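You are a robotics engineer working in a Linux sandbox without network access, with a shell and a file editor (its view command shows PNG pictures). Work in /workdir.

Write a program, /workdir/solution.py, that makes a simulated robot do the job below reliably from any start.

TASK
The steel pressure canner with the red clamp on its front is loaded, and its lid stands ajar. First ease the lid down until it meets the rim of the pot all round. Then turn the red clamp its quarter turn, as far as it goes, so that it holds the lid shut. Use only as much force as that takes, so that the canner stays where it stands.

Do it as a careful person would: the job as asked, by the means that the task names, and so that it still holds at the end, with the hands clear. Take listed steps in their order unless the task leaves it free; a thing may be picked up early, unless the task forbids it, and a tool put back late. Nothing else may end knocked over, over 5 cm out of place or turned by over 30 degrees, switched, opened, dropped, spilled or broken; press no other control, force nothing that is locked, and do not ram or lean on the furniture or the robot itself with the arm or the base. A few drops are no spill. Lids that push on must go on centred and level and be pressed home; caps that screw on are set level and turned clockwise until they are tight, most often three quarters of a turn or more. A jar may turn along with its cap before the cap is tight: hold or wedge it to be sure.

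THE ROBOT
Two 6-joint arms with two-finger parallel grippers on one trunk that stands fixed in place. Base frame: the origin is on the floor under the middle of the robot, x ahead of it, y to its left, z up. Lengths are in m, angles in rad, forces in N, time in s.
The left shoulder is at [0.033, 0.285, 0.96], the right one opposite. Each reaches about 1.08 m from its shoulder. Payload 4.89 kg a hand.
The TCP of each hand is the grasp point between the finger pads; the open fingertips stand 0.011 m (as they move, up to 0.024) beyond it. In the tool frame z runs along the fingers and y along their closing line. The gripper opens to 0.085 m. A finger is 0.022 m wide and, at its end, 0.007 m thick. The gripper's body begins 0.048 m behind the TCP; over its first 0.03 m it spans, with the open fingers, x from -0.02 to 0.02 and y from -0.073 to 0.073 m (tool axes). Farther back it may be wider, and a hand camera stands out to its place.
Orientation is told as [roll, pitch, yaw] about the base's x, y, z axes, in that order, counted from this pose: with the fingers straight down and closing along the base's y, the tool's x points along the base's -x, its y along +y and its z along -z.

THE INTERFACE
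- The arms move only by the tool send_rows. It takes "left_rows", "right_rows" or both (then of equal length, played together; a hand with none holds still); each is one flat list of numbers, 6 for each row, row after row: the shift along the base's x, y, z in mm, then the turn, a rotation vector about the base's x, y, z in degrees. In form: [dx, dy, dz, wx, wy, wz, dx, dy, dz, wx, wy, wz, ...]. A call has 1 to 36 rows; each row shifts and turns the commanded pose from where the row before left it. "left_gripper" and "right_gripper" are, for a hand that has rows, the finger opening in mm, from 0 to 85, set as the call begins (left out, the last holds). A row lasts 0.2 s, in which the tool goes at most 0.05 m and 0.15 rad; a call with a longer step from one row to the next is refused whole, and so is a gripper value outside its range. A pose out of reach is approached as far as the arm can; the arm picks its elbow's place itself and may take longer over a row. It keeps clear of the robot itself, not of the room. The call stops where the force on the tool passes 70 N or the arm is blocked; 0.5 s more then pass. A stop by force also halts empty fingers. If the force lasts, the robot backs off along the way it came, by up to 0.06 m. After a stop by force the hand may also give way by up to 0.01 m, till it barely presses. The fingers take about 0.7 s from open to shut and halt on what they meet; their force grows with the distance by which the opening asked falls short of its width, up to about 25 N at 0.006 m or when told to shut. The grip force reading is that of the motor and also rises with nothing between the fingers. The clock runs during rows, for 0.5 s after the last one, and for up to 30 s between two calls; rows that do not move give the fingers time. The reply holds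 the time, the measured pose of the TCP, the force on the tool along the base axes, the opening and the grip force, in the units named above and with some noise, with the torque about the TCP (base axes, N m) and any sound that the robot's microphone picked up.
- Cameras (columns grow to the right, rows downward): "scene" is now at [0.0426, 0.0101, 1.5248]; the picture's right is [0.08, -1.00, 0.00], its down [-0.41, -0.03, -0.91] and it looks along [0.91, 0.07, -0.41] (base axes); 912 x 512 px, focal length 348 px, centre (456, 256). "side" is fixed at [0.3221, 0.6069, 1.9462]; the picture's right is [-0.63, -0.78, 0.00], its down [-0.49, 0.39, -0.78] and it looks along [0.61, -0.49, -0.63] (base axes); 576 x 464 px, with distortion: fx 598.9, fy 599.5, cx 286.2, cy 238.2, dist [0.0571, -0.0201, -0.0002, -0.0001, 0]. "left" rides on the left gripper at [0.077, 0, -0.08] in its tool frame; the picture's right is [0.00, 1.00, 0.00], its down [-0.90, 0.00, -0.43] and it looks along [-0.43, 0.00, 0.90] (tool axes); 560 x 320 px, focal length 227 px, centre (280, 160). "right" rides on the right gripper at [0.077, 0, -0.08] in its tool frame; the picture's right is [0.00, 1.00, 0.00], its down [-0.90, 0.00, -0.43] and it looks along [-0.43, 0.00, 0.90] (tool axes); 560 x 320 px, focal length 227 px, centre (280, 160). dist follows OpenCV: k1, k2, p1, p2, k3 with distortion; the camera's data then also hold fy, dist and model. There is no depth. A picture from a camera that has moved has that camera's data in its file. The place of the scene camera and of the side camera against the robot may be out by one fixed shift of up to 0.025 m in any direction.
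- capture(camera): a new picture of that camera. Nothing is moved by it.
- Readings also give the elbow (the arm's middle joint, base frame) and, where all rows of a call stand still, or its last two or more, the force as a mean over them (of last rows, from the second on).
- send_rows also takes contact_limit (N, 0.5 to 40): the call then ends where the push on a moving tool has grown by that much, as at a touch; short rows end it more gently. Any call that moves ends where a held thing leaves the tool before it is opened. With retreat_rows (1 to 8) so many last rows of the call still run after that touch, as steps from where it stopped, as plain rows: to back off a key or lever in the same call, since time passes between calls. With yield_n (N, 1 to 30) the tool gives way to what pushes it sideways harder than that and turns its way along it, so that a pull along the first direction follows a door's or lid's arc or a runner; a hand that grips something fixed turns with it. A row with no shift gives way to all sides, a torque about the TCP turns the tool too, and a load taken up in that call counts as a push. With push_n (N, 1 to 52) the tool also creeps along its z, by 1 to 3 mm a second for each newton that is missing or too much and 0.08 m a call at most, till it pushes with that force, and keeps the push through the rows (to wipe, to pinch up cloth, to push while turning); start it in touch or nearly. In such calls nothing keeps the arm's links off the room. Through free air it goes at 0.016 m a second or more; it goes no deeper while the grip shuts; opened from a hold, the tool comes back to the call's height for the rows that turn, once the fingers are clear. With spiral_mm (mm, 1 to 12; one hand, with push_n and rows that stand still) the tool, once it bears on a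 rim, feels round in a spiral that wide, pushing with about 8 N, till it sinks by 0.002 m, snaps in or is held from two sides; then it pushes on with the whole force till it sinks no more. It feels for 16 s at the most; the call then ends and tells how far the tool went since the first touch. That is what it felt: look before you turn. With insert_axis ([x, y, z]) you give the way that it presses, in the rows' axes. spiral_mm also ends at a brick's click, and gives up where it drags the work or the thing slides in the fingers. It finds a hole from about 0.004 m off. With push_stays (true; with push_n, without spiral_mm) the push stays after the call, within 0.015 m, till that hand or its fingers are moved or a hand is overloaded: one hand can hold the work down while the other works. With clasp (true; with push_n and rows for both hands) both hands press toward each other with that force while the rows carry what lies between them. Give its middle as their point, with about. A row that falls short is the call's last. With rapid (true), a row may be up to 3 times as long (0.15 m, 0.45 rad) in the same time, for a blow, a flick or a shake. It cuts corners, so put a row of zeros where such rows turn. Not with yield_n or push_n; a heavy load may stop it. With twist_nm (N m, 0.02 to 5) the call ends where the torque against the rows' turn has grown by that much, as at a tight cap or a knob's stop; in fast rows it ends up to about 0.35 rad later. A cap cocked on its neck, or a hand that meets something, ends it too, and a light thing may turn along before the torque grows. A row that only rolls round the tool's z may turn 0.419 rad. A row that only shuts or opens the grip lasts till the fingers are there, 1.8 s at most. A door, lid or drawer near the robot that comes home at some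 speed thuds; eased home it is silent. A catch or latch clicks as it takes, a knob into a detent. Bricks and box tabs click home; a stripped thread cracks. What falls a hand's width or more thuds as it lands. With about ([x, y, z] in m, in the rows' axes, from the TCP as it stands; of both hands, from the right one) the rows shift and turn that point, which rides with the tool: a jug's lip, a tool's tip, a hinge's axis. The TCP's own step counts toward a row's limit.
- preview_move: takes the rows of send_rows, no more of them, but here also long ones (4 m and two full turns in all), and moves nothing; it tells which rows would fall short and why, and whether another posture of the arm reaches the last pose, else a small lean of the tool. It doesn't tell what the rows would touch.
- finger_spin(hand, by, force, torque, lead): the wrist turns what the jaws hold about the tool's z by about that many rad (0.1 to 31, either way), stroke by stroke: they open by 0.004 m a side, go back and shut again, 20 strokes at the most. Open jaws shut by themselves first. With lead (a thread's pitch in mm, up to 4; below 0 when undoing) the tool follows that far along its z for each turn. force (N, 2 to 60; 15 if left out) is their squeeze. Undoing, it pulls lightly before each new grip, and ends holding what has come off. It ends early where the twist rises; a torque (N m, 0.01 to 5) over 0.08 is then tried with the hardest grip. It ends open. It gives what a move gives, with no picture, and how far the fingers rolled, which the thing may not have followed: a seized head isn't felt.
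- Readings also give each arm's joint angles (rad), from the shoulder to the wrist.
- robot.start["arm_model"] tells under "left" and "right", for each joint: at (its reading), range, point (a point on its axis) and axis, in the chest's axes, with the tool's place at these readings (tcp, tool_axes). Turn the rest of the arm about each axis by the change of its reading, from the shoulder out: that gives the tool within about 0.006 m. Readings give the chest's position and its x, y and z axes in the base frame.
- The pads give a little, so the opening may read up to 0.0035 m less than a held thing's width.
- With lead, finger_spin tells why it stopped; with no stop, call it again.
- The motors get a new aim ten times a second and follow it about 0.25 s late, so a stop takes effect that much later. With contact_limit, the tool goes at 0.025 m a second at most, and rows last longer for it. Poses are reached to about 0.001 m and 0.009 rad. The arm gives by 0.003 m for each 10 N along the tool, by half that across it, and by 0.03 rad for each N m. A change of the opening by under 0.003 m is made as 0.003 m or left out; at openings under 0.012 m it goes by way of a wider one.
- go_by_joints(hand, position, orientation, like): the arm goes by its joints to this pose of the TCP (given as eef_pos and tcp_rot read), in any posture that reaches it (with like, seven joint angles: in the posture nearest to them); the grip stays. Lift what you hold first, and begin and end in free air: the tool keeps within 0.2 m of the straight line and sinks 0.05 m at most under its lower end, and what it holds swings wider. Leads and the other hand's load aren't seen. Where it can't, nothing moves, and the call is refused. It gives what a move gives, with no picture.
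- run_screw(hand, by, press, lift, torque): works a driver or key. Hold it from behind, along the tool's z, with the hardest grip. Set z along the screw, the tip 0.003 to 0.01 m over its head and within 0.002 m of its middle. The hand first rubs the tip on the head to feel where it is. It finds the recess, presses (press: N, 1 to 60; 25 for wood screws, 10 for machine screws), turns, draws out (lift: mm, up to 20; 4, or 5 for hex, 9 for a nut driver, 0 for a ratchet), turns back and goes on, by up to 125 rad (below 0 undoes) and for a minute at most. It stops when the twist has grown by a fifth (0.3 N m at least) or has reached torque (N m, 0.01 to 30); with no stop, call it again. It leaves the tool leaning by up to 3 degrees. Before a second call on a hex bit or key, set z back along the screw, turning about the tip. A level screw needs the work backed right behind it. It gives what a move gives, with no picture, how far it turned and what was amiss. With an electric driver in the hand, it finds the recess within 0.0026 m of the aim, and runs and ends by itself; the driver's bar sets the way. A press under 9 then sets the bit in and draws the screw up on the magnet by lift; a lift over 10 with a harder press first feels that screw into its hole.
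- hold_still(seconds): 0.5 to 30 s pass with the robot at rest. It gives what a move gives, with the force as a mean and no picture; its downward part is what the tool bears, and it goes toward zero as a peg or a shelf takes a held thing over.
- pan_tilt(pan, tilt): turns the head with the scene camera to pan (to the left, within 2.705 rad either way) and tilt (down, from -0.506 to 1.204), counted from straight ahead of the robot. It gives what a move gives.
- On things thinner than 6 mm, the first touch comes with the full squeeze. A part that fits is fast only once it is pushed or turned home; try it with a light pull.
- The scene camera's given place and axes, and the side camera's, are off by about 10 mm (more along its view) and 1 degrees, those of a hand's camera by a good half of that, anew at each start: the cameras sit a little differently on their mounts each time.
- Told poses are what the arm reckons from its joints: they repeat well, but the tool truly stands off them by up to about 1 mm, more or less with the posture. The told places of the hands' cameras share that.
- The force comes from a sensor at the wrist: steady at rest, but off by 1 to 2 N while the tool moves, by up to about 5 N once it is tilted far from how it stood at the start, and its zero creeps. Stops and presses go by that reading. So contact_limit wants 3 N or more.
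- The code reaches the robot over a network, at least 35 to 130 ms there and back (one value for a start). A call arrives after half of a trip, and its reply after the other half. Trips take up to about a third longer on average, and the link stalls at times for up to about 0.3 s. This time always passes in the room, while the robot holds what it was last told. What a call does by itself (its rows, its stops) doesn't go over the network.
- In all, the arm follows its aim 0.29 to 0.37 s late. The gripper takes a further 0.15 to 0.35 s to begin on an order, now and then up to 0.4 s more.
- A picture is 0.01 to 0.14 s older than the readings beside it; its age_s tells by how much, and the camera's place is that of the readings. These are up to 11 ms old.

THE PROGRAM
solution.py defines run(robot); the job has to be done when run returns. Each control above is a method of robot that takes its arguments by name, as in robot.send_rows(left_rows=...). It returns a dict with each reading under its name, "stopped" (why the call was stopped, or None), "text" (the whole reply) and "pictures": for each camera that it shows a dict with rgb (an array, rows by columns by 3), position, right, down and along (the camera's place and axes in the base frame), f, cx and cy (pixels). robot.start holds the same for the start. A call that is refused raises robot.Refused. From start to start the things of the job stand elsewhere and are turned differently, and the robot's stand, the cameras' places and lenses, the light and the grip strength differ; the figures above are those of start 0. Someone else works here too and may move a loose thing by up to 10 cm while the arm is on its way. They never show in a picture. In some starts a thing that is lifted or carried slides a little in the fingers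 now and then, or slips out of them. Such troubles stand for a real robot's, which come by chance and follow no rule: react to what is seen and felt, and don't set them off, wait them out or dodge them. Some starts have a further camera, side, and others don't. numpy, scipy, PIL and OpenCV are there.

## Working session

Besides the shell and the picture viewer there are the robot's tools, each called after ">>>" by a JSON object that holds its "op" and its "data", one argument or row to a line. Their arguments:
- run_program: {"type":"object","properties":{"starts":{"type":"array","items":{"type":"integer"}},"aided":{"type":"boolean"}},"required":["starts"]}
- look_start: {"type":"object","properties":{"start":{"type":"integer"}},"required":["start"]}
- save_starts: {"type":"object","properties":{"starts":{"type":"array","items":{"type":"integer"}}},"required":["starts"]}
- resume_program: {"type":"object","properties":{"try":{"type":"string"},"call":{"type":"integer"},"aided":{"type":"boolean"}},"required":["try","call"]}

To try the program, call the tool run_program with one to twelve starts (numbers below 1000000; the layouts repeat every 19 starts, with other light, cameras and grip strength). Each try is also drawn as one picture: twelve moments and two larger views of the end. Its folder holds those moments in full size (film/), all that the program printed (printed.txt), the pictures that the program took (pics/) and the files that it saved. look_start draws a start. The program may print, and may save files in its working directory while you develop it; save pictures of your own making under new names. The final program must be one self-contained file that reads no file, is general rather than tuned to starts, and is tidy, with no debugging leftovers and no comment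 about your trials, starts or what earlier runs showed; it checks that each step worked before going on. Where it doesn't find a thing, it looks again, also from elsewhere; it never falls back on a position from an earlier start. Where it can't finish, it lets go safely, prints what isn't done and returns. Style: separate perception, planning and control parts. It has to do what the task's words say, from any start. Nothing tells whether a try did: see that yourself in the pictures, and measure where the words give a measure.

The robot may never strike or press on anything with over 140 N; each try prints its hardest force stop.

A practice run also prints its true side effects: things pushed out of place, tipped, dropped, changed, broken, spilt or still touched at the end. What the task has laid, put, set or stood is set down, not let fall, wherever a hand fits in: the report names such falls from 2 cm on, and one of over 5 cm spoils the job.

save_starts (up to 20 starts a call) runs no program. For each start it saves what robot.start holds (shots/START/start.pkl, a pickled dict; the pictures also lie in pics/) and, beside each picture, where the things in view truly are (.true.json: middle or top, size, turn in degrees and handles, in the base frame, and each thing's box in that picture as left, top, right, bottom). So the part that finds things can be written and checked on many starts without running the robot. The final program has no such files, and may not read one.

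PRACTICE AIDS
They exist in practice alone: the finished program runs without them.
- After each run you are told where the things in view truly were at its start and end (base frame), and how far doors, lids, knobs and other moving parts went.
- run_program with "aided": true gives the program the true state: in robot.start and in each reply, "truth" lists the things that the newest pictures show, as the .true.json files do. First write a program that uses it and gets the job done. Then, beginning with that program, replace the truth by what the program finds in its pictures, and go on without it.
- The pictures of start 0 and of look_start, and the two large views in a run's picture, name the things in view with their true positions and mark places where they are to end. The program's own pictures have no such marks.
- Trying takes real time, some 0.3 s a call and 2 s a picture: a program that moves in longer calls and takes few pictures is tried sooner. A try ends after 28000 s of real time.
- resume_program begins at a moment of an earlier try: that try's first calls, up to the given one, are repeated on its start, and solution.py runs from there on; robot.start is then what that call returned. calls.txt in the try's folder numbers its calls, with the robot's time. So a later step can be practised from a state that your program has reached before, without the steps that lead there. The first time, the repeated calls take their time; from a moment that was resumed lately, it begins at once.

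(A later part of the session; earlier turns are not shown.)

View /workdir/tmp/mont0.png

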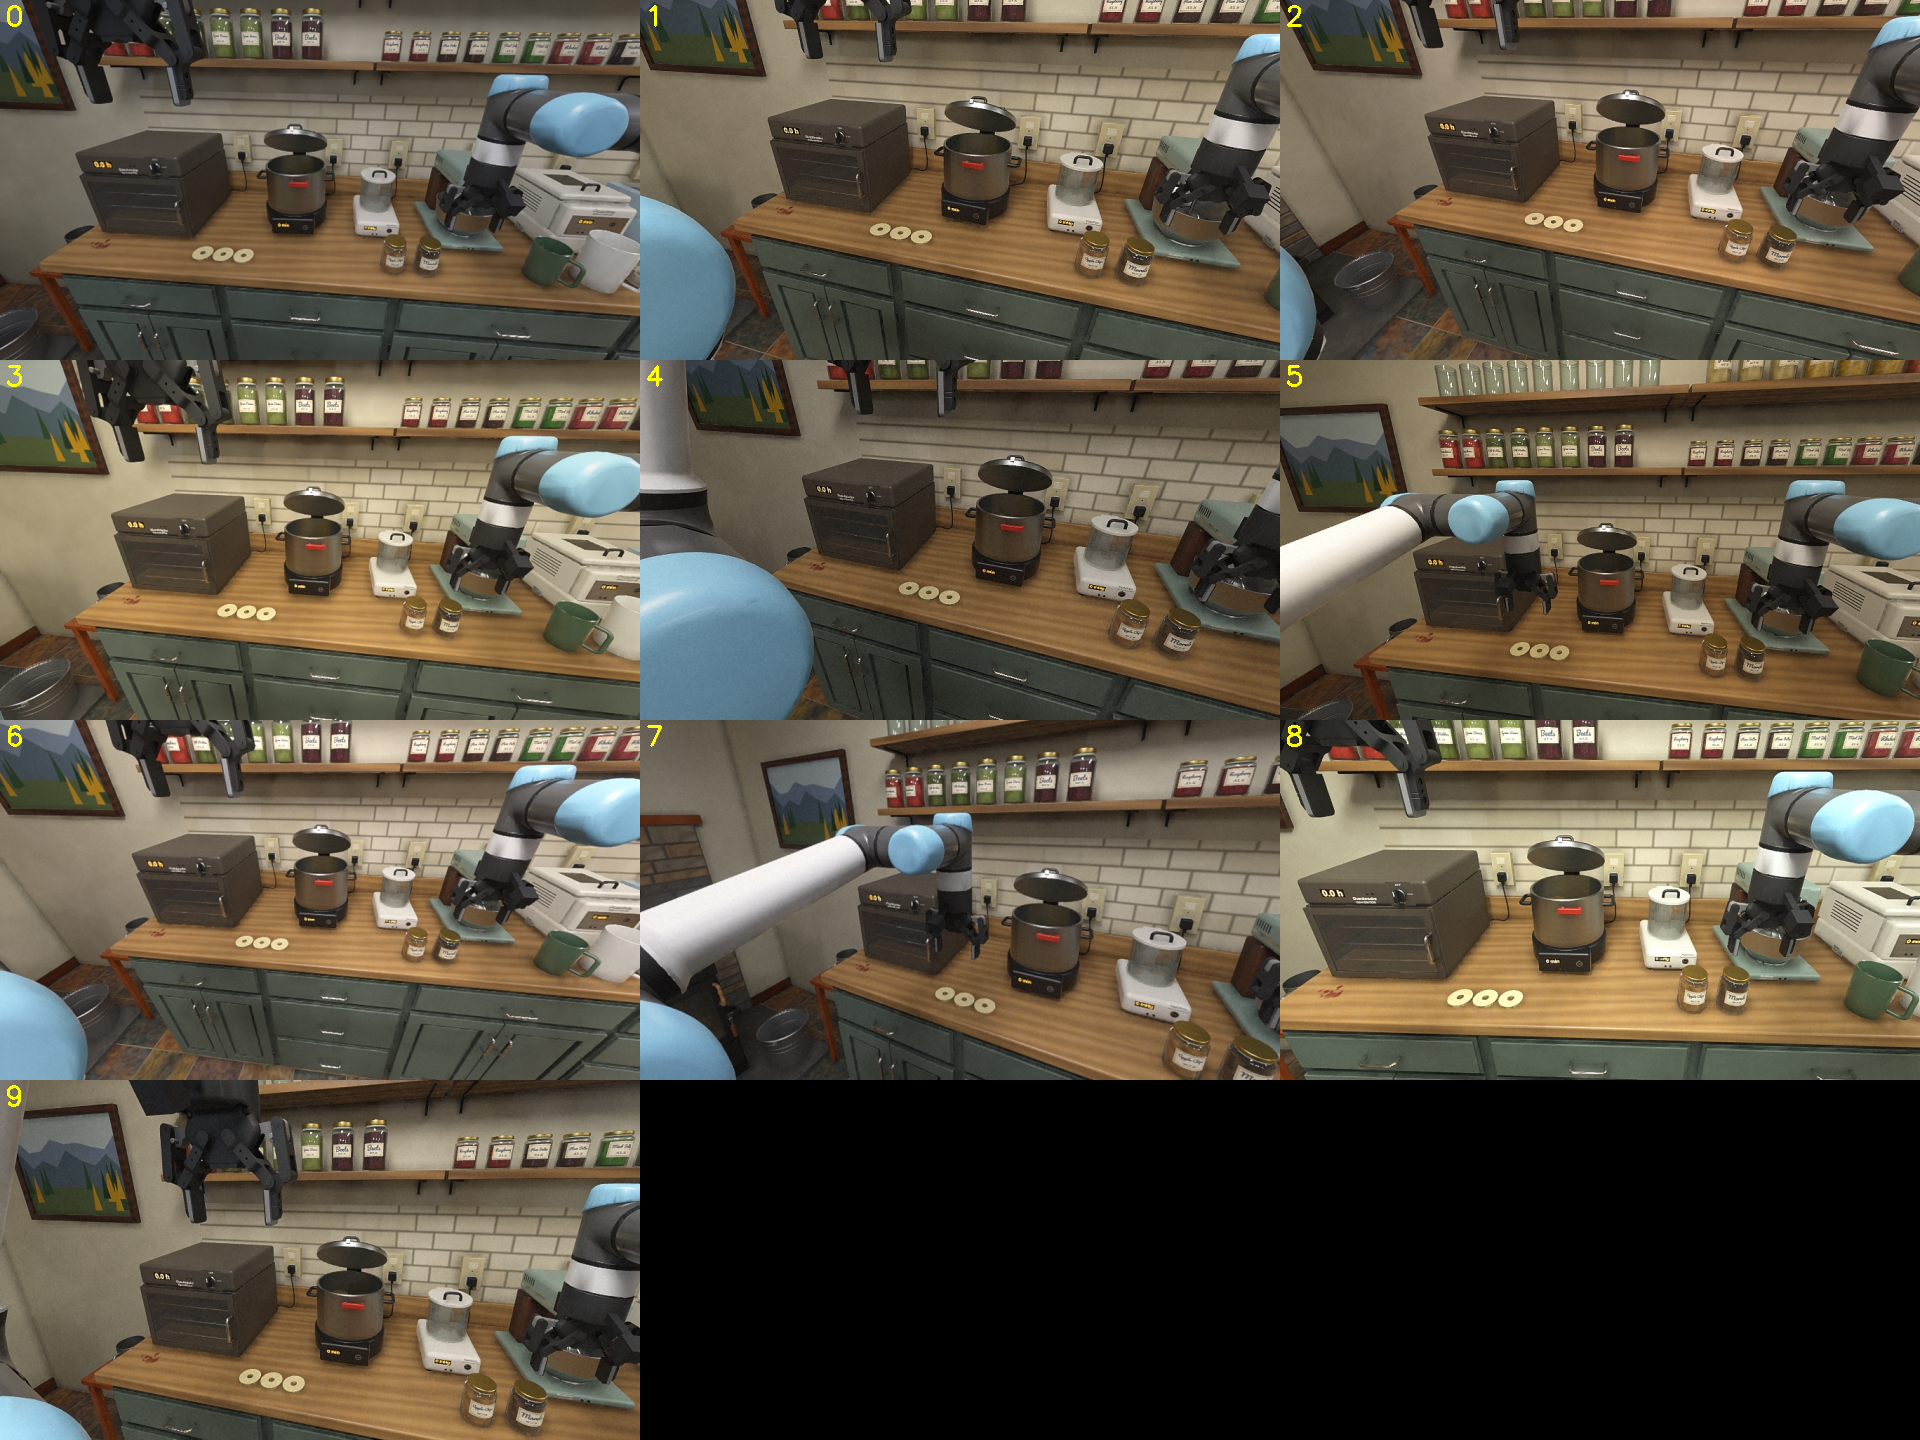

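View /workdir/tmp/mont1.png

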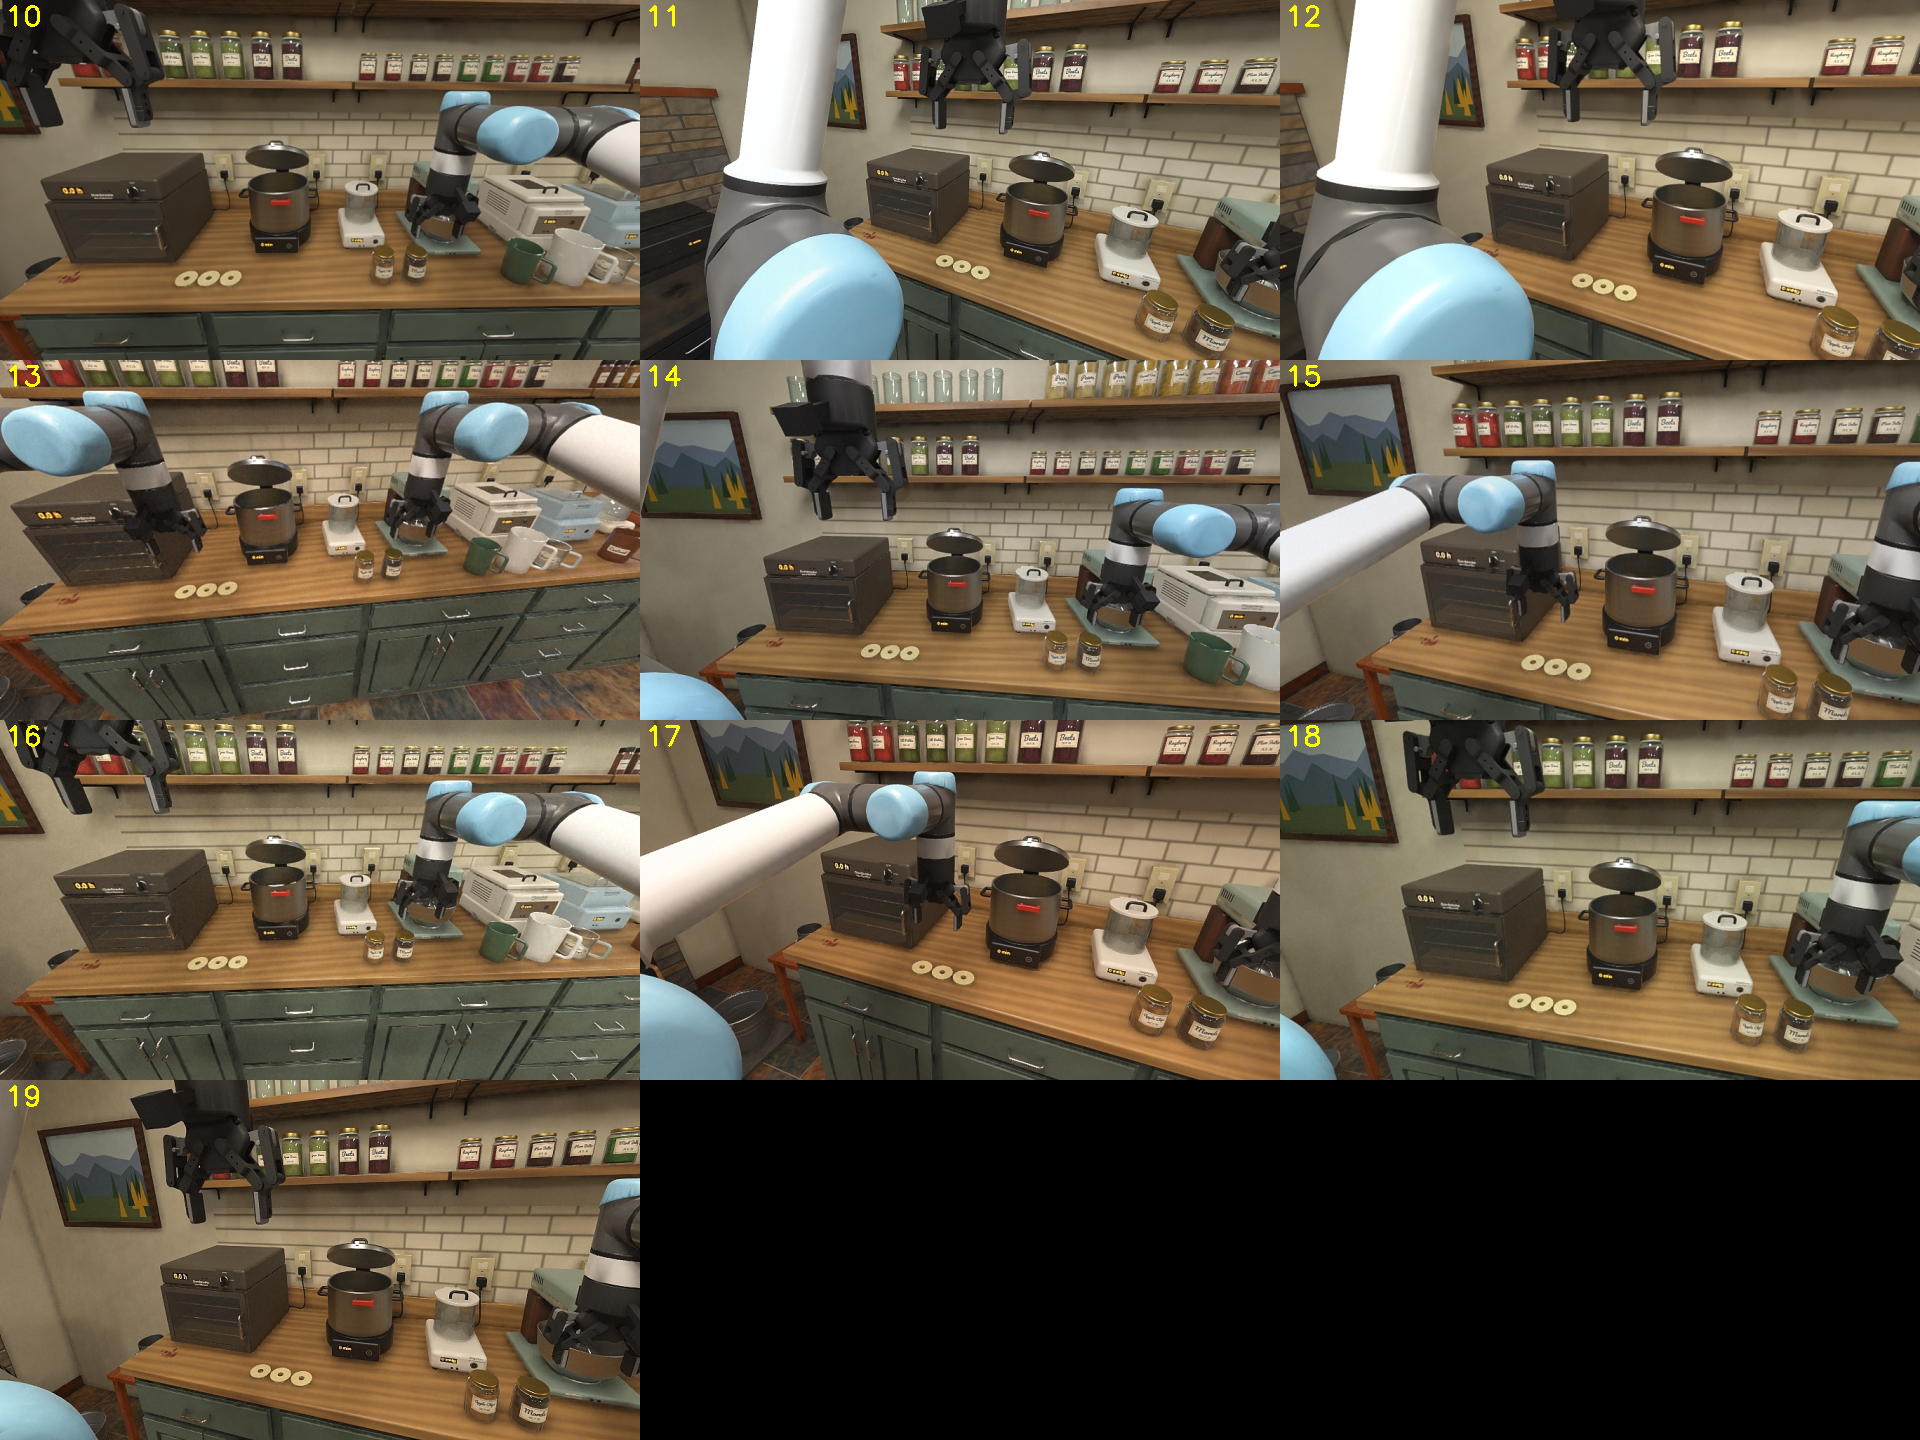

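```bash
cd /workdir; python3 -c "
import pickle, numpy as np, cv2, json
ims=[]
for i in range(20):
    s=pickle.load(open(f'shots/{i}/start.pkl','rb'))
    p=s['pictures']['side']
    print(i,p['position'],p['along'],p['f'],p['rgb'].shape)
    P=np.array([0.97,0.15,1.14])-p['position']
    u=p['cx']+p['f']*P@p['right']/(P@p['along']); v=p['cy']+p['f']*P@p['down']/(P@p['along'])
    r=0.26*p['f']/(P@p['along'])
    M=np.array([[240/r,0,240-u*240/r],[0,240/r,240-v*240/r]])
    im=cv2.warpAffine(p['rgb'],M,(480,480),flags=cv2.INTER_CUBIC)
    cv2.putText(im,str(i),(5,25),0,0.9,(255,255,0),2)
    ims.append(im)
m=np.vstack([np.hstack(ims[r*4:r*4+4]) for r in range(3)])
cv2.imwrite(f'tmp/side.png',m[...,::-1])
"
```

```text
0 [0.3221 0.6069 1.9462] [ 0.6065 -0.4883 -0.6275] 598.9 (464, 576, 3)
1 [-0.1252  0.8236  1.9272] [ 0.6865 -0.5676 -0.4545] 628.0 (464, 576, 3)
2 [0.3521 0.7208 1.7761] [ 0.5685 -0.6687 -0.4792] 531.5 (464, 576, 3)
3 [0.2554 0.5088 1.929 ] [ 0.6696 -0.4233 -0.6103] 588.5 (464, 576, 3)
4 [0.1657 0.8892 2.024 ] [ 0.5676 -0.6141 -0.5484] 628.0 (464, 576, 3)
5 [0.2204 0.4364 2.2569] [ 0.5836 -0.2664 -0.7671] 628.0 (464, 576, 3)
6 [0.0469 0.8881 1.932 ] [ 0.5913 -0.6538 -0.472 ] 628.0 (464, 576, 3)
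7 [-0.0568  0.9327  2.2799] [ 0.5461 -0.5758 -0.6085] 628.0 (464, 576, 3)
8 [0.3139 0.4867 1.9858] [ 0.6178 -0.4077 -0.6724] 610.4 (464, 576, 3)
9 [0.2778 0.5324 1.9149] [ 0.6524 -0.457  -0.6046] 573.4 (464, 576, 3)
10 [ 0.306  -0.5328  1.9226] [ 0.4918  0.6902 -0.5308] 628.0 (464, 576, 3)
11 [0.2226 0.5663 1.831 ] [ 0.7021 -0.4865 -0.52  ] 550.9 (464, 576, 3)
12 [0.3149 0.5602 1.9139] [ 0.6174 -0.4955 -0.611 ] 570.2 (464, 576, 3)
13 [0.2273 0.5664 2.1921] [ 0.573  -0.3879 -0.7219] 628.0 (464, 576, 3)
14 [0.2841 0.5439 1.9126] [ 0.6447 -0.47   -0.6028] 572.8 (464, 576, 3)
15 [ 0.879  -0.7054  1.7555] [-0.1748  0.8696 -0.4618] 535.9 (464, 576, 3)
16 [0.296  0.3423 2.0532] [ 0.6455 -0.2349 -0.7267] 628.0 (464, 576, 3)
17 [0.0782 1.1599 2.1411] [ 0.4674 -0.7083 -0.529 ] 628.0 (464, 576, 3)
18 [0.2767 0.6971 1.7415] [ 0.5651 -0.6969 -0.4415] 529.0 (464, 576, 3)
19 [-0.0201  0.8223  2.0311] [ 0.6911 -0.4967 -0.525 ] 628.0 (464, 576, 3)
```

View /workdir/tmp/side.png

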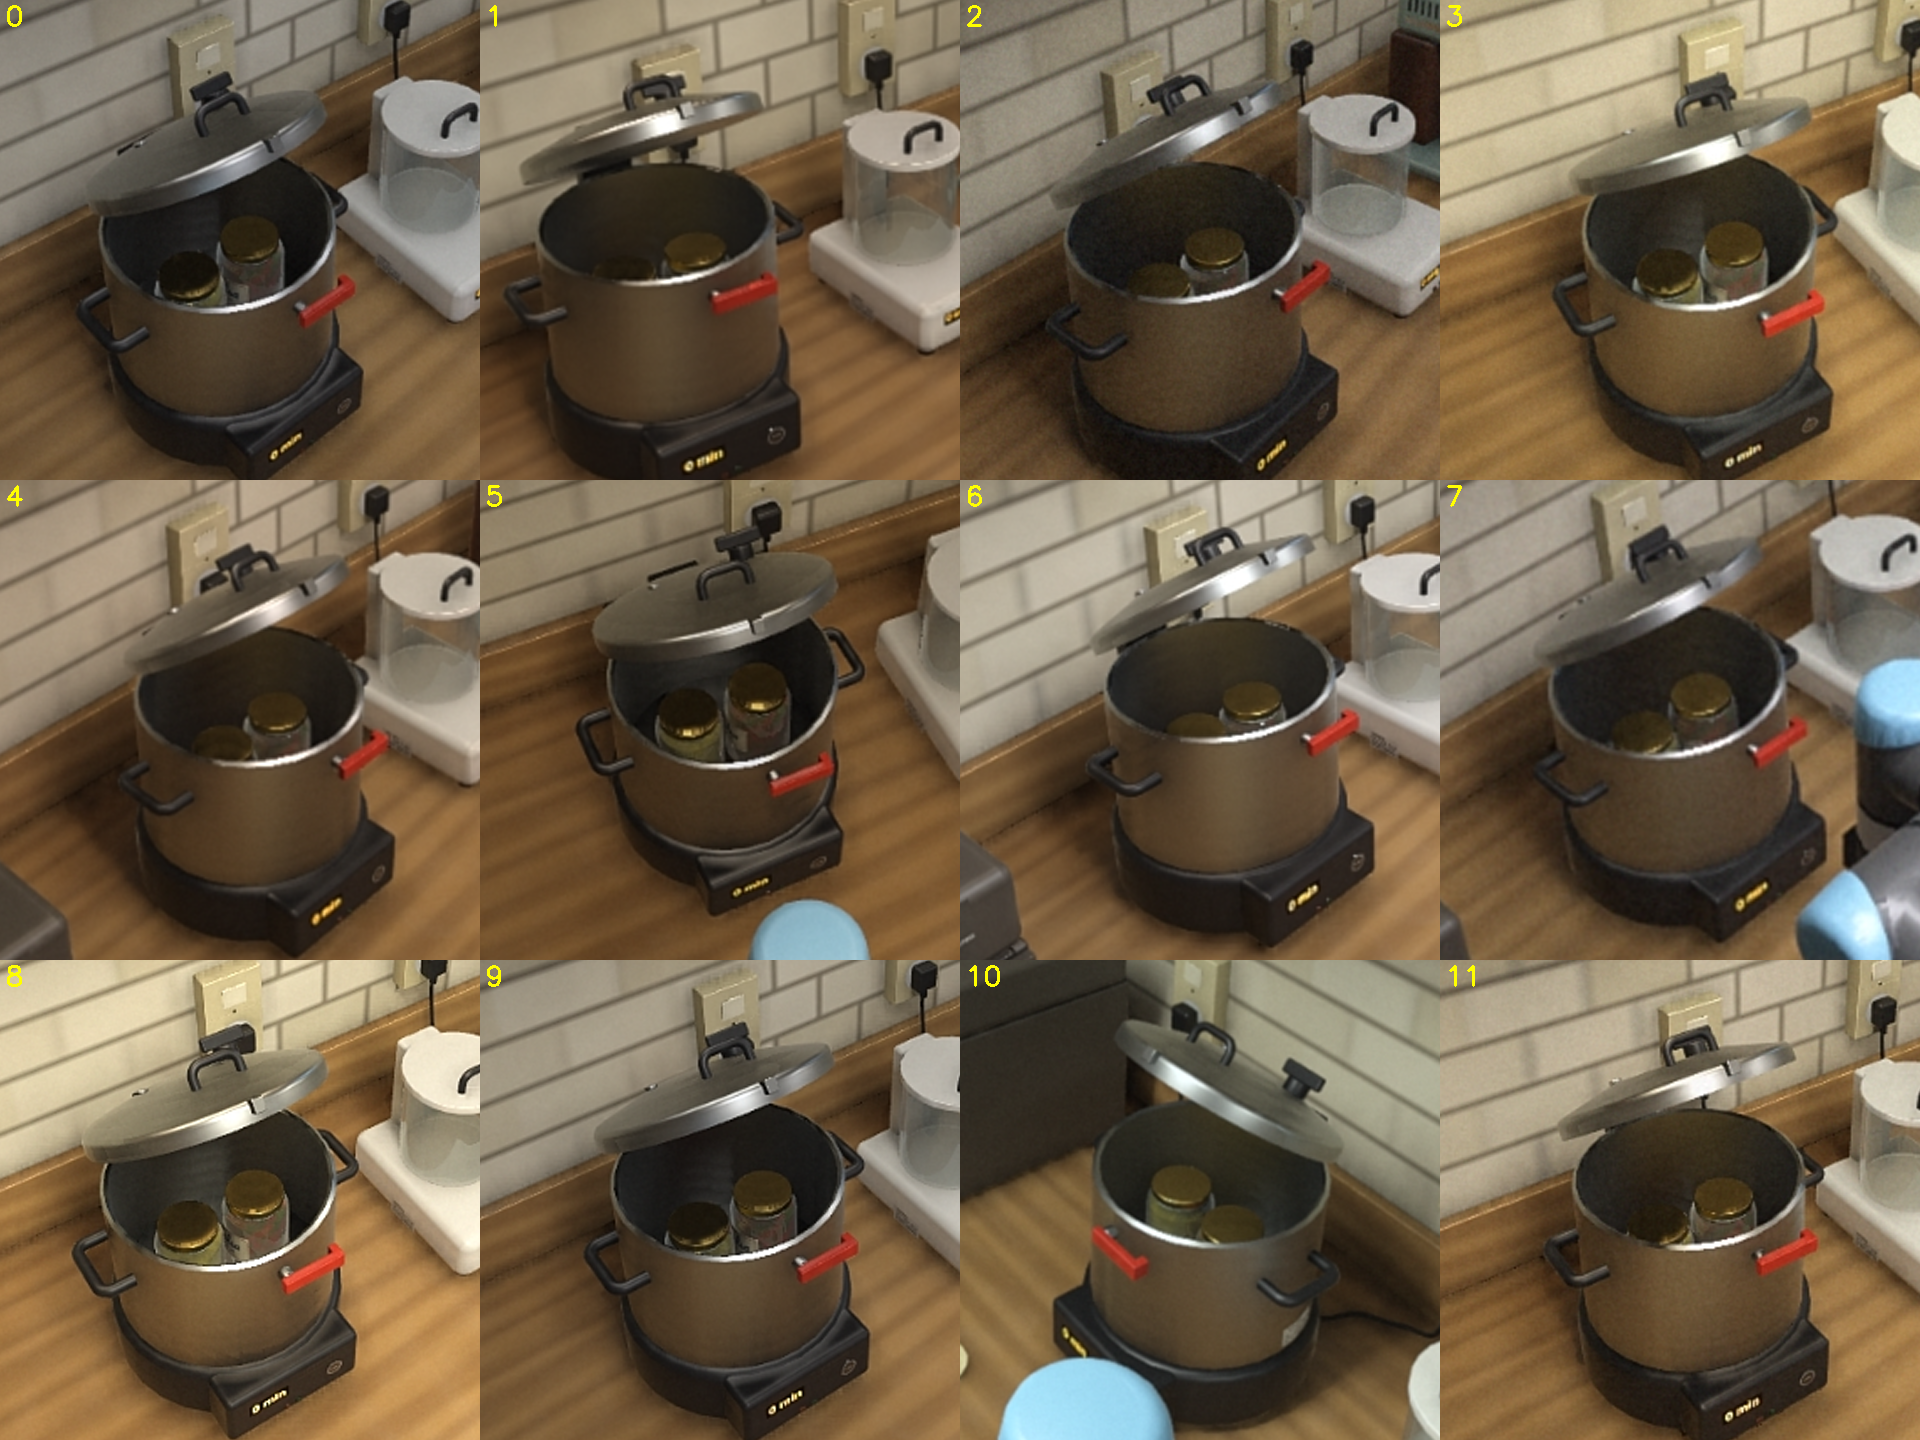

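```bash
cd /workdir; cat > kin.py <<'E'
import numpy as np, pickle
from scipy.spatial.transform import Rotation as Rot
from scipy.optimize import least_squares
class Kin:
    def __init__(s, start, hand):
        m=start['arm_model'][hand]; s.m=m
        s.at=np.array(m['at']); s.pt=np.array(m['point']); s.ax=np.array(m['axis']); s.rng=np.array(m['range'])
        s.chest=np.array(start['chest position']); s.tcp=np.array(m['tcp']); s.R0=np.array(m['tool_axes']).T
        s.idx=[0,1,3,4,5,6]
    def fk(s,q,pts=False):
        R=np.eye(3); t=np.zeros(3); P=[]
        for i in s.idx:
            P.append(R@s.pt[i]+t+s.chest)
            r=Rot.from_rotvec(s.ax[i]/np.linalg.norm(s.ax[i])*(q[i]-s.at[i])).as_matrix()
            t=R@(s.pt[i]-r@s.pt[i])+t; R=R@r
        if pts: return P
        return R@s.tcp+t+s.chest, R@s.R0
    def ik(s,p,R,q0):
        def f(x):
            q=np.zeros(7); q[s.idx]=x
            a,b=s.fk(q)
            return np.r_[a-p,0.3*Rot.from_matrix(b@R.T).as_rotvec()]
        x0=np.clip(np.array(q0)[s.idx],s.rng[s.idx,0]+1e-3,s.rng[s.idx,1]-1e-3)
        r=least_squares(f,x0,bounds=(s.rng[s.idx,0],s.rng[s.idx,1]))
        q=np.zeros(7); q[s.idx]=r.x
        return q, np.linalg.norm(r.fun)
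    def all(s,p,R,n=30):
        rg=np.random.default_rng(0); out=[]
        for k in range(n):
            q0=rg.uniform(s.rng[:,0],s.rng[:,1]); q0[0]=rg.uniform(-.5,.5)
            q,e=s.ik(p,R,q0)
            if e<1e-4 and not any(np.abs(q-o).max()<0.02 for o in out): out.append(q)
        return out
def tool(yaw,pitch,roll):
    # z forward (yaw left, pitch down), roll 0: camera below
    B=np.array([[0,0,1],[0,1,0],[-1,0,0]],float)
    return Rot.from_euler('ZYX',[yaw,pitch,roll],degrees=True).as_matrix()@B
if __name__=='__main__':
    s=pickle.load(open('shots/0/start.pkl','rb'))
    np.set_printoptions(precision=2,suppress=True,linewidth=150)
    for hand in ['left','right']:
      k=Kin(s,hand)
      for name,p,o in [('clamp',(0.84,0.105,1.145),(0,0,90)),('clamp-',(0.84,0.105,1.145),(0,0,-90)),('clampend',(0.84,0.14,1.18),(0,0,0)),('clampend top',(0.84,0.14,1.18),(0,0,180)),
                     ('handle35',(0.976,0.14,1.338),(0,0,90)),('handle35 p20',(0.976,0.14,1.338),(0,20,90)),('handle35 p-10',(0.976,0.14,1.338),(0,-10,90)),('handle0',(0.92,0.14,1.23),(0,25,90)),('handle0',(0.92,0.14,1.23),(0,45,90)),
                     ('look',(0.65,0.14,1.2),(0,0,180)),('look',(0.65,0.14,1.2),(0,0,0)),('look',(0.65,0.14,1.25),(0,30,0))]:
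        print(hand,name,p,o)
        for q in k.all(np.array(p),tool(*o),14): print('    ',q,'elbow',k.fk(q,True)[2],'w1',k.fk(q,True)[3])
E
python3 kin.py
```

```text
left clamp (0.84, 0.105, 1.145) (0, 0, 90)
     [ 0.31  0.56  0.    1.21  0.19 -1.88  1.57] elbow [0.27 0.34 1.32] w1 [0.64 0.23 1.25]
     [ 0.31  0.75  0.    1.44  3.76  1.88 -1.57] elbow [0.33 0.32 1.27] w1 [0.64 0.23 1.05]
left clamp- (0.84, 0.105, 1.145) (0, 0, -90)
     [0.31 0.75 0.   1.44 3.76 1.88 1.57] elbow [0.33 0.32 1.27] w1 [0.64 0.23 1.04]
     [ 0.31  0.56  0.    1.21  0.2  -1.88 -1.57] elbow [0.27 0.34 1.32] w1 [0.64 0.23 1.24]
left clampend (0.84, 0.14, 1.18) (0, 0, 0)
     [ 0.26  0.67  0.    1.48  3.72  1.83 -0.  ] elbow [0.31 0.35 1.29] w1 [0.63 0.26 1.08]
left clampend top (0.84, 0.14, 1.18) (0, 0, 180)
     [ 0.26  0.5   0.    1.21  0.14 -1.83 -0.  ] elbow [0.25 0.36 1.33] w1 [0.63 0.26 1.28]
left handle35 (0.976, 0.14, 1.338) (0, 0, 90)
     [ 0.21  0.87  0.    0.69  3.13  1.78 -1.57] elbow [0.38 0.35 1.23] w1 [0.76 0.26 1.24]
left handle35 p20 (0.976, 0.14, 1.338) (0, 20, 90)
     [ 0.2   0.83  0.    0.54  2.58  1.76 -1.5 ] elbow [0.36 0.35 1.25] w1 [0.74 0.27 1.33]
left handle35 p-10 (0.976, 0.14, 1.338) (0, -10, 90)
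     [ 0.21  0.95  0.    0.64  3.34  1.78 -1.61] elbow [0.4  0.34 1.21] w1 [0.78 0.26 1.2 ]
left handle0 (0.92, 0.14, 1.23) (0, 25, 90)
     [ 0.22  0.64  0.    1.07  2.84  1.77 -1.48] elbow [0.31 0.36 1.3 ] w1 [0.69 0.27 1.24]
left handle0 (0.92, 0.14, 1.23) (0, 45, 90)
     [ 0.2   0.69  0.    0.77  2.23  1.72 -1.42] elbow [0.32 0.36 1.29] w1 [0.7  0.28 1.33]
left look (0.65, 0.14, 1.2) (0, 0, 180)
     [ 0.37  0.1   0.    1.68  0.21 -1.94 -0.  ] elbow [0.1  0.4  1.38] w1 [0.45 0.26 1.3 ]
left look (0.65, 0.14, 1.2) (0, 0, 0)
     [ 0.37  0.32  0.    1.98  3.88  1.94 -0.  ] elbow [0.18 0.36 1.36] w1 [0.45 0.26 1.1 ]
left look (0.65, 0.14, 1.25) (0, 30, 0)
     [0.35 0.05 0.   1.78 2.84 1.87 0.18] elbow [0.08 0.41 1.38] w1 [0.43 0.28 1.29]
     [ 0.35  0.29  0.    1.05 -0.78 -1.87 -2.96] elbow [0.17 0.37 1.37] w1 [0.53 0.24 1.46]
right clamp (0.84, 0.105, 1.145) (0, 0, 90)
     [0.59 1.05 0.   0.85 3.47 2.17 1.57] elbow [ 0.36 -0.21  1.17] w1 [ 0.67 -0.    1.04]
     [ 0.59  0.97  0.    0.49 -0.11 -2.16 -1.57] elbow [ 0.35 -0.22  1.2 ] w1 [ 0.67 -0.    1.25]
right clamp- (0.84, 0.105, 1.145) (0, 0, -90)
     [ 0.59  0.97  0.    0.49 -0.11 -2.16  1.57] elbow [ 0.35 -0.22  1.2 ] w1 [ 0.67 -0.    1.25]
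     [ 0.59  1.05  0.    0.85  3.47  2.17 -1.57] elbow [ 0.36 -0.21  1.17] w1 [ 0.67 -0.    1.04]
right clampend (0.84, 0.14, 1.18) (0, 0, 0)
     [ 0.63  1.1   0.    0.65  3.32  2.2  -0.  ] elbow [ 0.36 -0.19  1.15] w1 [0.67 0.04 1.08]
right clampend top (0.84, 0.14, 1.18) (0, 0, 180)
right handle35 (0.976, 0.14, 1.338) (0, 0, 90)
right handle35 p20 (0.976, 0.14, 1.338) (0, 20, 90)
right handle35 p-10 (0.976, 0.14, 1.338) (0, -10, 90)
right handle0 (0.92, 0.14, 1.23) (0, 25, 90)
right handle0 (0.92, 0.14, 1.23) (0, 45, 90)
right look (0.65, 0.14, 1.2) (0, 0, 180)
     [ 0.81  0.64  0.    0.93  0.   -2.38 -0.  ] elbow [ 0.23 -0.23  1.3 ] w1 [0.5  0.05 1.3 ]
right look (0.65, 0.14, 1.2) (0, 0, 0)
     [ 0.81  0.76  0.    1.26  3.59  2.38 -0.  ] elbow [ 0.26 -0.2   1.27] w1 [0.5  0.05 1.1 ]
right look (0.65, 0.14, 1.25) (0, 30, 0)
     [0.78 0.52 0.   1.15 2.55 2.22 0.46] elbow [ 0.21 -0.27  1.33] w1 [0.48 0.01 1.29]
```

```bash
cd /workdir; cat > lib_ex.py <<'E'
import numpy as np, pickle
from scipy.spatial.transform import Rotation as Rot
DOWN=np.diag([-1.,1,-1])
def tool(yaw,pitch,roll):
    B=np.array([[0,0,1],[0,1,0],[-1,0,0]],float)
    return Rot.from_euler('ZYX',[yaw,pitch,roll],degrees=True).as_matrix()@B
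class Arm:
    def __init__(s,robot,hand='left'):
        s.r=robot; s.h=hand; s.last=robot.start; s.n=0; s.log=[]
    def pose(s):
        return np.array(s.last[s.h+'_eef_pos']), Rot.from_euler('xyz',s.last[s.h+'_tcp_rot']).as_matrix()@DOWN
    def show(s,tag):
        l=s.last; h=s.h
        tr={t['name']:t.get('now') for t in l.get('truth',[]) if 'canner' in t['name']} if 'truth' in l else ''
        print(tag,l['clock'],l[h+'_eef_pos'],l[h+'_tcp_rot'],'F',l[h+'_wrist_force'],'T',l[h+'_wrist_torque'],'w',l[h+'_gripper_width'],l[h+'_grasp_force'],l['stopped'],tr,list(l['pictures']))
    def rows(s,rows,grip=None,tag='',**kw):
        a={s.h+'_rows':[float(x) for x in np.ravel(rows)]}
        if grip is not None: a[s.h+'_gripper']=grip
        s.last=s.r.send_rows(**a,**kw); s.show(tag); return s.last
    def goto(s,p,R,step=0.035,rstep=0.12,grip=None,tag='goto',**kw):
        for it in range(3):
            p0,R0=s.pose(); d=np.array(p)-p0; w=Rot.from_matrix(R@R0.T).as_rotvec()
            n=int(max(1,np.ceil(np.linalg.norm(d)/step),np.ceil(np.linalg.norm(w)/rstep)))
            row=np.r_[d/n*1000,np.degrees(w)/n]
            s.rows([row]*min(n,34)+[np.zeros(6)],grip,tag,**kw)
            if n<=34 or s.last['stopped']: break
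    def shot(s,cam=None):
        cam=cam or s.h
        r=s.r.capture(camera=cam); s.last=r if s.h+'_eef_pos' in r else s.last
        s.log.append((cam,r['pictures'][cam],r.get('truth'),s.pose()))
        return r
    def save(s): pickle.dump(s.log,open('log.pkl','wb'))
E
cat lib_ex.py > solution.py; cat >> solution.py <<'E'
def run(robot):
    a=Arm(robot)
    print(robot.start['truth'])
    a.goto((0.55,0.2,1.3),tool(0,45,0)); print(a.last['text'])
    r=a.shot(); print(r['text'], r.keys())
    for p,o in [((0.62,0.14,1.28),(0,30,0)),((0.74,0.14,1.25),(0,30,0)),((0.76,0.14,1.36),(0,35,0)),((0.70,0.14,1.22),(0,10,90)),((0.76,0.14,1.16),(0,0,90)),((0.78,0.14,1.33),(0,10,90)),((0.82,0.14,1.39),(0,15,90)),
                ((0.78,0.30,1.3),(-20,10,90)),((0.74,0.14,1.25),(0,20,0)),((0.74,0.14,1.25),(0,10,-90)),((0.78,0.02,1.25),(10,10,-90))]:
        a.goto(p,tool(*o)); a.shot(); print(a.last['left_joint angles'])
    a.shot('scene')
    a.save()
E
```

```text
(no output)
```

>>> {"op": "run_program", "data": {
  "starts": [2],
  "aided": true
}}

```text
start 2: the program ran to its end; ended at 28 s after 25 calls; force stops 0; side effects: none; picture: runs/002_start2/film.png
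truly, at the start (base frame, m): pressure canner lid middle [1.001, 0.14, 1.27], turned to 35.0 degrees (shut 0.0, open 100.0); canner lid clamp middle [0.839, 0.114, 1.145], turned to 90.0 degrees (shut 0.0, open 90.0); pressure canner middle [0.976, 0.14, 1.053], turned -90.0 degrees; apple chips jar middle [0.71, -0.24, 0.971], turned -90.0 degrees; morels jar middle [0.71, -0.35, 0.971], turned -90.0 degrees; stand mixer dial middle [0.849, -0.55, 1.179], turned to 0.0 degrees (shut 0.0, open 180.0); jar vacuum sealer seal button middle [0.86, -0.255, 0.958], slid to -0.0 (shut 0.0, open 0.002)
truly, at the end (base frame, m): pressure canner lid middle [1.001, 0.14, 1.27], turned to 35.0 degrees (shut 0.0, open 100.0); canner lid clamp middle [0.839, 0.114, 1.145], turned to 90.0 degrees (shut 0.0, open 90.0); pressure canner middle [0.976, 0.14, 1.053], turned -90.0 degrees; canner steam valve middle [1.046, 0.09, 1.281], turned to 0.0 degrees (shut 0.0, open 90.0); salsa jar middle [0.98, 0.098, 1.062], turned -180.0 degrees; pressure canner can button middle [0.83, 0.09, 0.962], slid to -0.0 (shut 0.0, open 0.002); wax beans jar middle [0.98, 0.182, 1.062], turned -180.0 degrees; apple chips jar middle [0.71, -0.24, 0.971], turned -90.0 degrees; morels jar middle [0.71, -0.35, 0.971], turned -90.0 degrees; jar vacuum sealer lid middle [0.998, -0.21, 1.134], turned to -0.0 degrees (shut 0.0, open 100.0); jar vacuum sealer seal button middle [0.86, -0.255, 0.958], slid to -0.0 (shut 0.0, open 0.002); jar vacuum sealer middle [0.98, -0.21, 1.024], turned -90.0 degrees; apple ring middle [0.71, 0.28, 0.918], turned 180.0 degrees; stand mixer dial middle [0.849, -0.55, 1.179], turned to 0.0 degrees (shut 0.0, open 180.0)
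truly, parts that move: pressure canner lid turns from 0 (shut) to 100 (open) degrees: 35 at the start, 35 to 35 on the way, 35 at the end; canner lid clamp turns from 0 (shut) to 90 (open) degrees: 90 at the start, 90 to 90 on the way, 90 at the end; stand mixer dial turns from 0 (shut) to 180 (open) degrees: 0 at the start, 0 to 0 on the way, 0 at the end; jar vacuum sealer seal button slides from 0 (shut) to 2 (open) mm: -0 at the start, -0 to -0 on the way, -0 at the end; pressure canner can button slides from 0 (shut) to 2 (open) mm: -0 at the start, -0 to -0 on the way, -0 at the end; canner steam valve turns from 0 (shut) to 90 (open) degrees: 0 at the start, 0 to 0 on the way, 0 at the end; jar vacuum sealer lid turns from 0 (shut) to 100 (open) degrees: -0 at the start, -0 to -0 on the way, -0 at the end; canning tool top drawer slides from 0 (shut) to 404 (open) mm: 0 at the start, 0 to 0 on the way, 0 at the end
791, 0.161]
goto 11.3 [0.7, 0.1399, 1.2207] [1.399, 0.002, -1.573] F [0.1, 2.2, 6.7] T [-0.13, 1.02, -0.27] w 0.0853 0.1 None {'pressure canner lid': 35.0, 'canner lid clamp': 90.0, 'pressure canner': None, 'pressure canner can button': -0.0, 'canner steam valve': 0.0} []
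[0.332, 0.283, 0.0, 1.838, 3.51, 1.895, -1.515]
goto 12.8 [0.7605, 0.1392, 1.1598] [1.573, 0.003, -1.573] F [0.1, 1.5, 6.9] T [-0.07, 1.07, -0.18] w 0.0853 0.1 None {'pressure canner lid': 35.0, 'canner lid clamp': 90.0, 'pressure canner': None, 'pressure canner can button': -0.0, 'canner steam valve': 0.0} []
[0.297, 0.564, 0.0, 1.731, 3.868, 1.866, -1.574]
goto 14.8 [0.7797, 0.1406, 1.3299] [1.395, -0.003, -1.567] F [0.4, 1.2, 6.7] T [-0.1, 1.03, -0.14] w 0.0853 0.1 None {'pressure canner lid': 35.0, 'canner lid clamp': 90.0, 'pressure canner': None, 'canner steam valve': 0.0, 'pressure canner can button': -0.0} []
[0.284, 0.337, 0.0, 1.457, 3.18, 1.854, -1.515]
goto 16.3 [0.82, 0.1401, 1.39] [1.315, -0.002, -1.569] F [0.2, 1.9, 5.7] T [-0.14, 0.89, -0.24] w 0.0853 0.1 None {'pressure canner lid': 35.0, 'canner lid clamp': 90.0, 'pressure canner': None, 'canner steam valve': 0.0, 'pressure canner can button': -0.0} []
[0.262, 0.393, 0.0, 1.173, 2.869, 1.826, -1.499]
goto 18.4 [0.7799, 0.2992, 1.3003] [1.393, 0.002, -1.925] F [1.2, 0.6, 7.2] T [0.26, 1.04, -0.06] w 0.0853 0.1 None {'pressure canner lid': 35.0, 'canner lid clamp': 90.0, 'pressure canner': None, 'canner steam valve': 0.0, 'pressure canner can button': -0.0} []
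[-0.195, 0.211, 0.0, 1.698, 3.272, 1.031, -1.681]
goto 22.3 [0.7397, 0.1407, 1.2486] [-0.009, -1.222, 0.007] F [0.4, 2.2, 5.7] T [-0.17, 0.86, -0.25] w 0.0853 0.1 None {'pressure canner lid': 35.0, 'canner lid clamp': 90.0, 'pressure canner': None, 'pressure canner can button': -0.0, 'canner steam valve': 0.0} []
[0.297, 0.26, 0.0, 1.655, 3.122, 1.847, 0.106]
goto 26.1 [0.7395, 0.1401, 1.2504] [-1.391, 0.0, 1.569] F [1.4, 1.9, 6.3] T [-0.1, 1.01, -0.24] w 0.0853 0.1 None {'pressure canner lid': 35.0, 'canner lid clamp': 90.0, 'pressure canner': None, 'pressure canner can button': -0.0, 'canner steam valve': 0.0} []
[0.304, 0.316, 0.0, 1.698, 3.398, 1.868, 1.627]
goto 27.9 [0.7797, 0.0203, 1.25] [-1.402, -0.002, 1.742] F [-0.4, 2.6, 6.0] T [-0.27, 0.9, -0.33] w 0.0853 0.2 None {'pressure canner lid': 35.0, 'canner lid clamp': 90.0, 'pressure canner': None, 'canner steam valve': 0.0, 'pressure canner can button': -0.0} []
[0.532, 0.613, 0.0, 1.255, 3.217, 2.262, 1.71]
```

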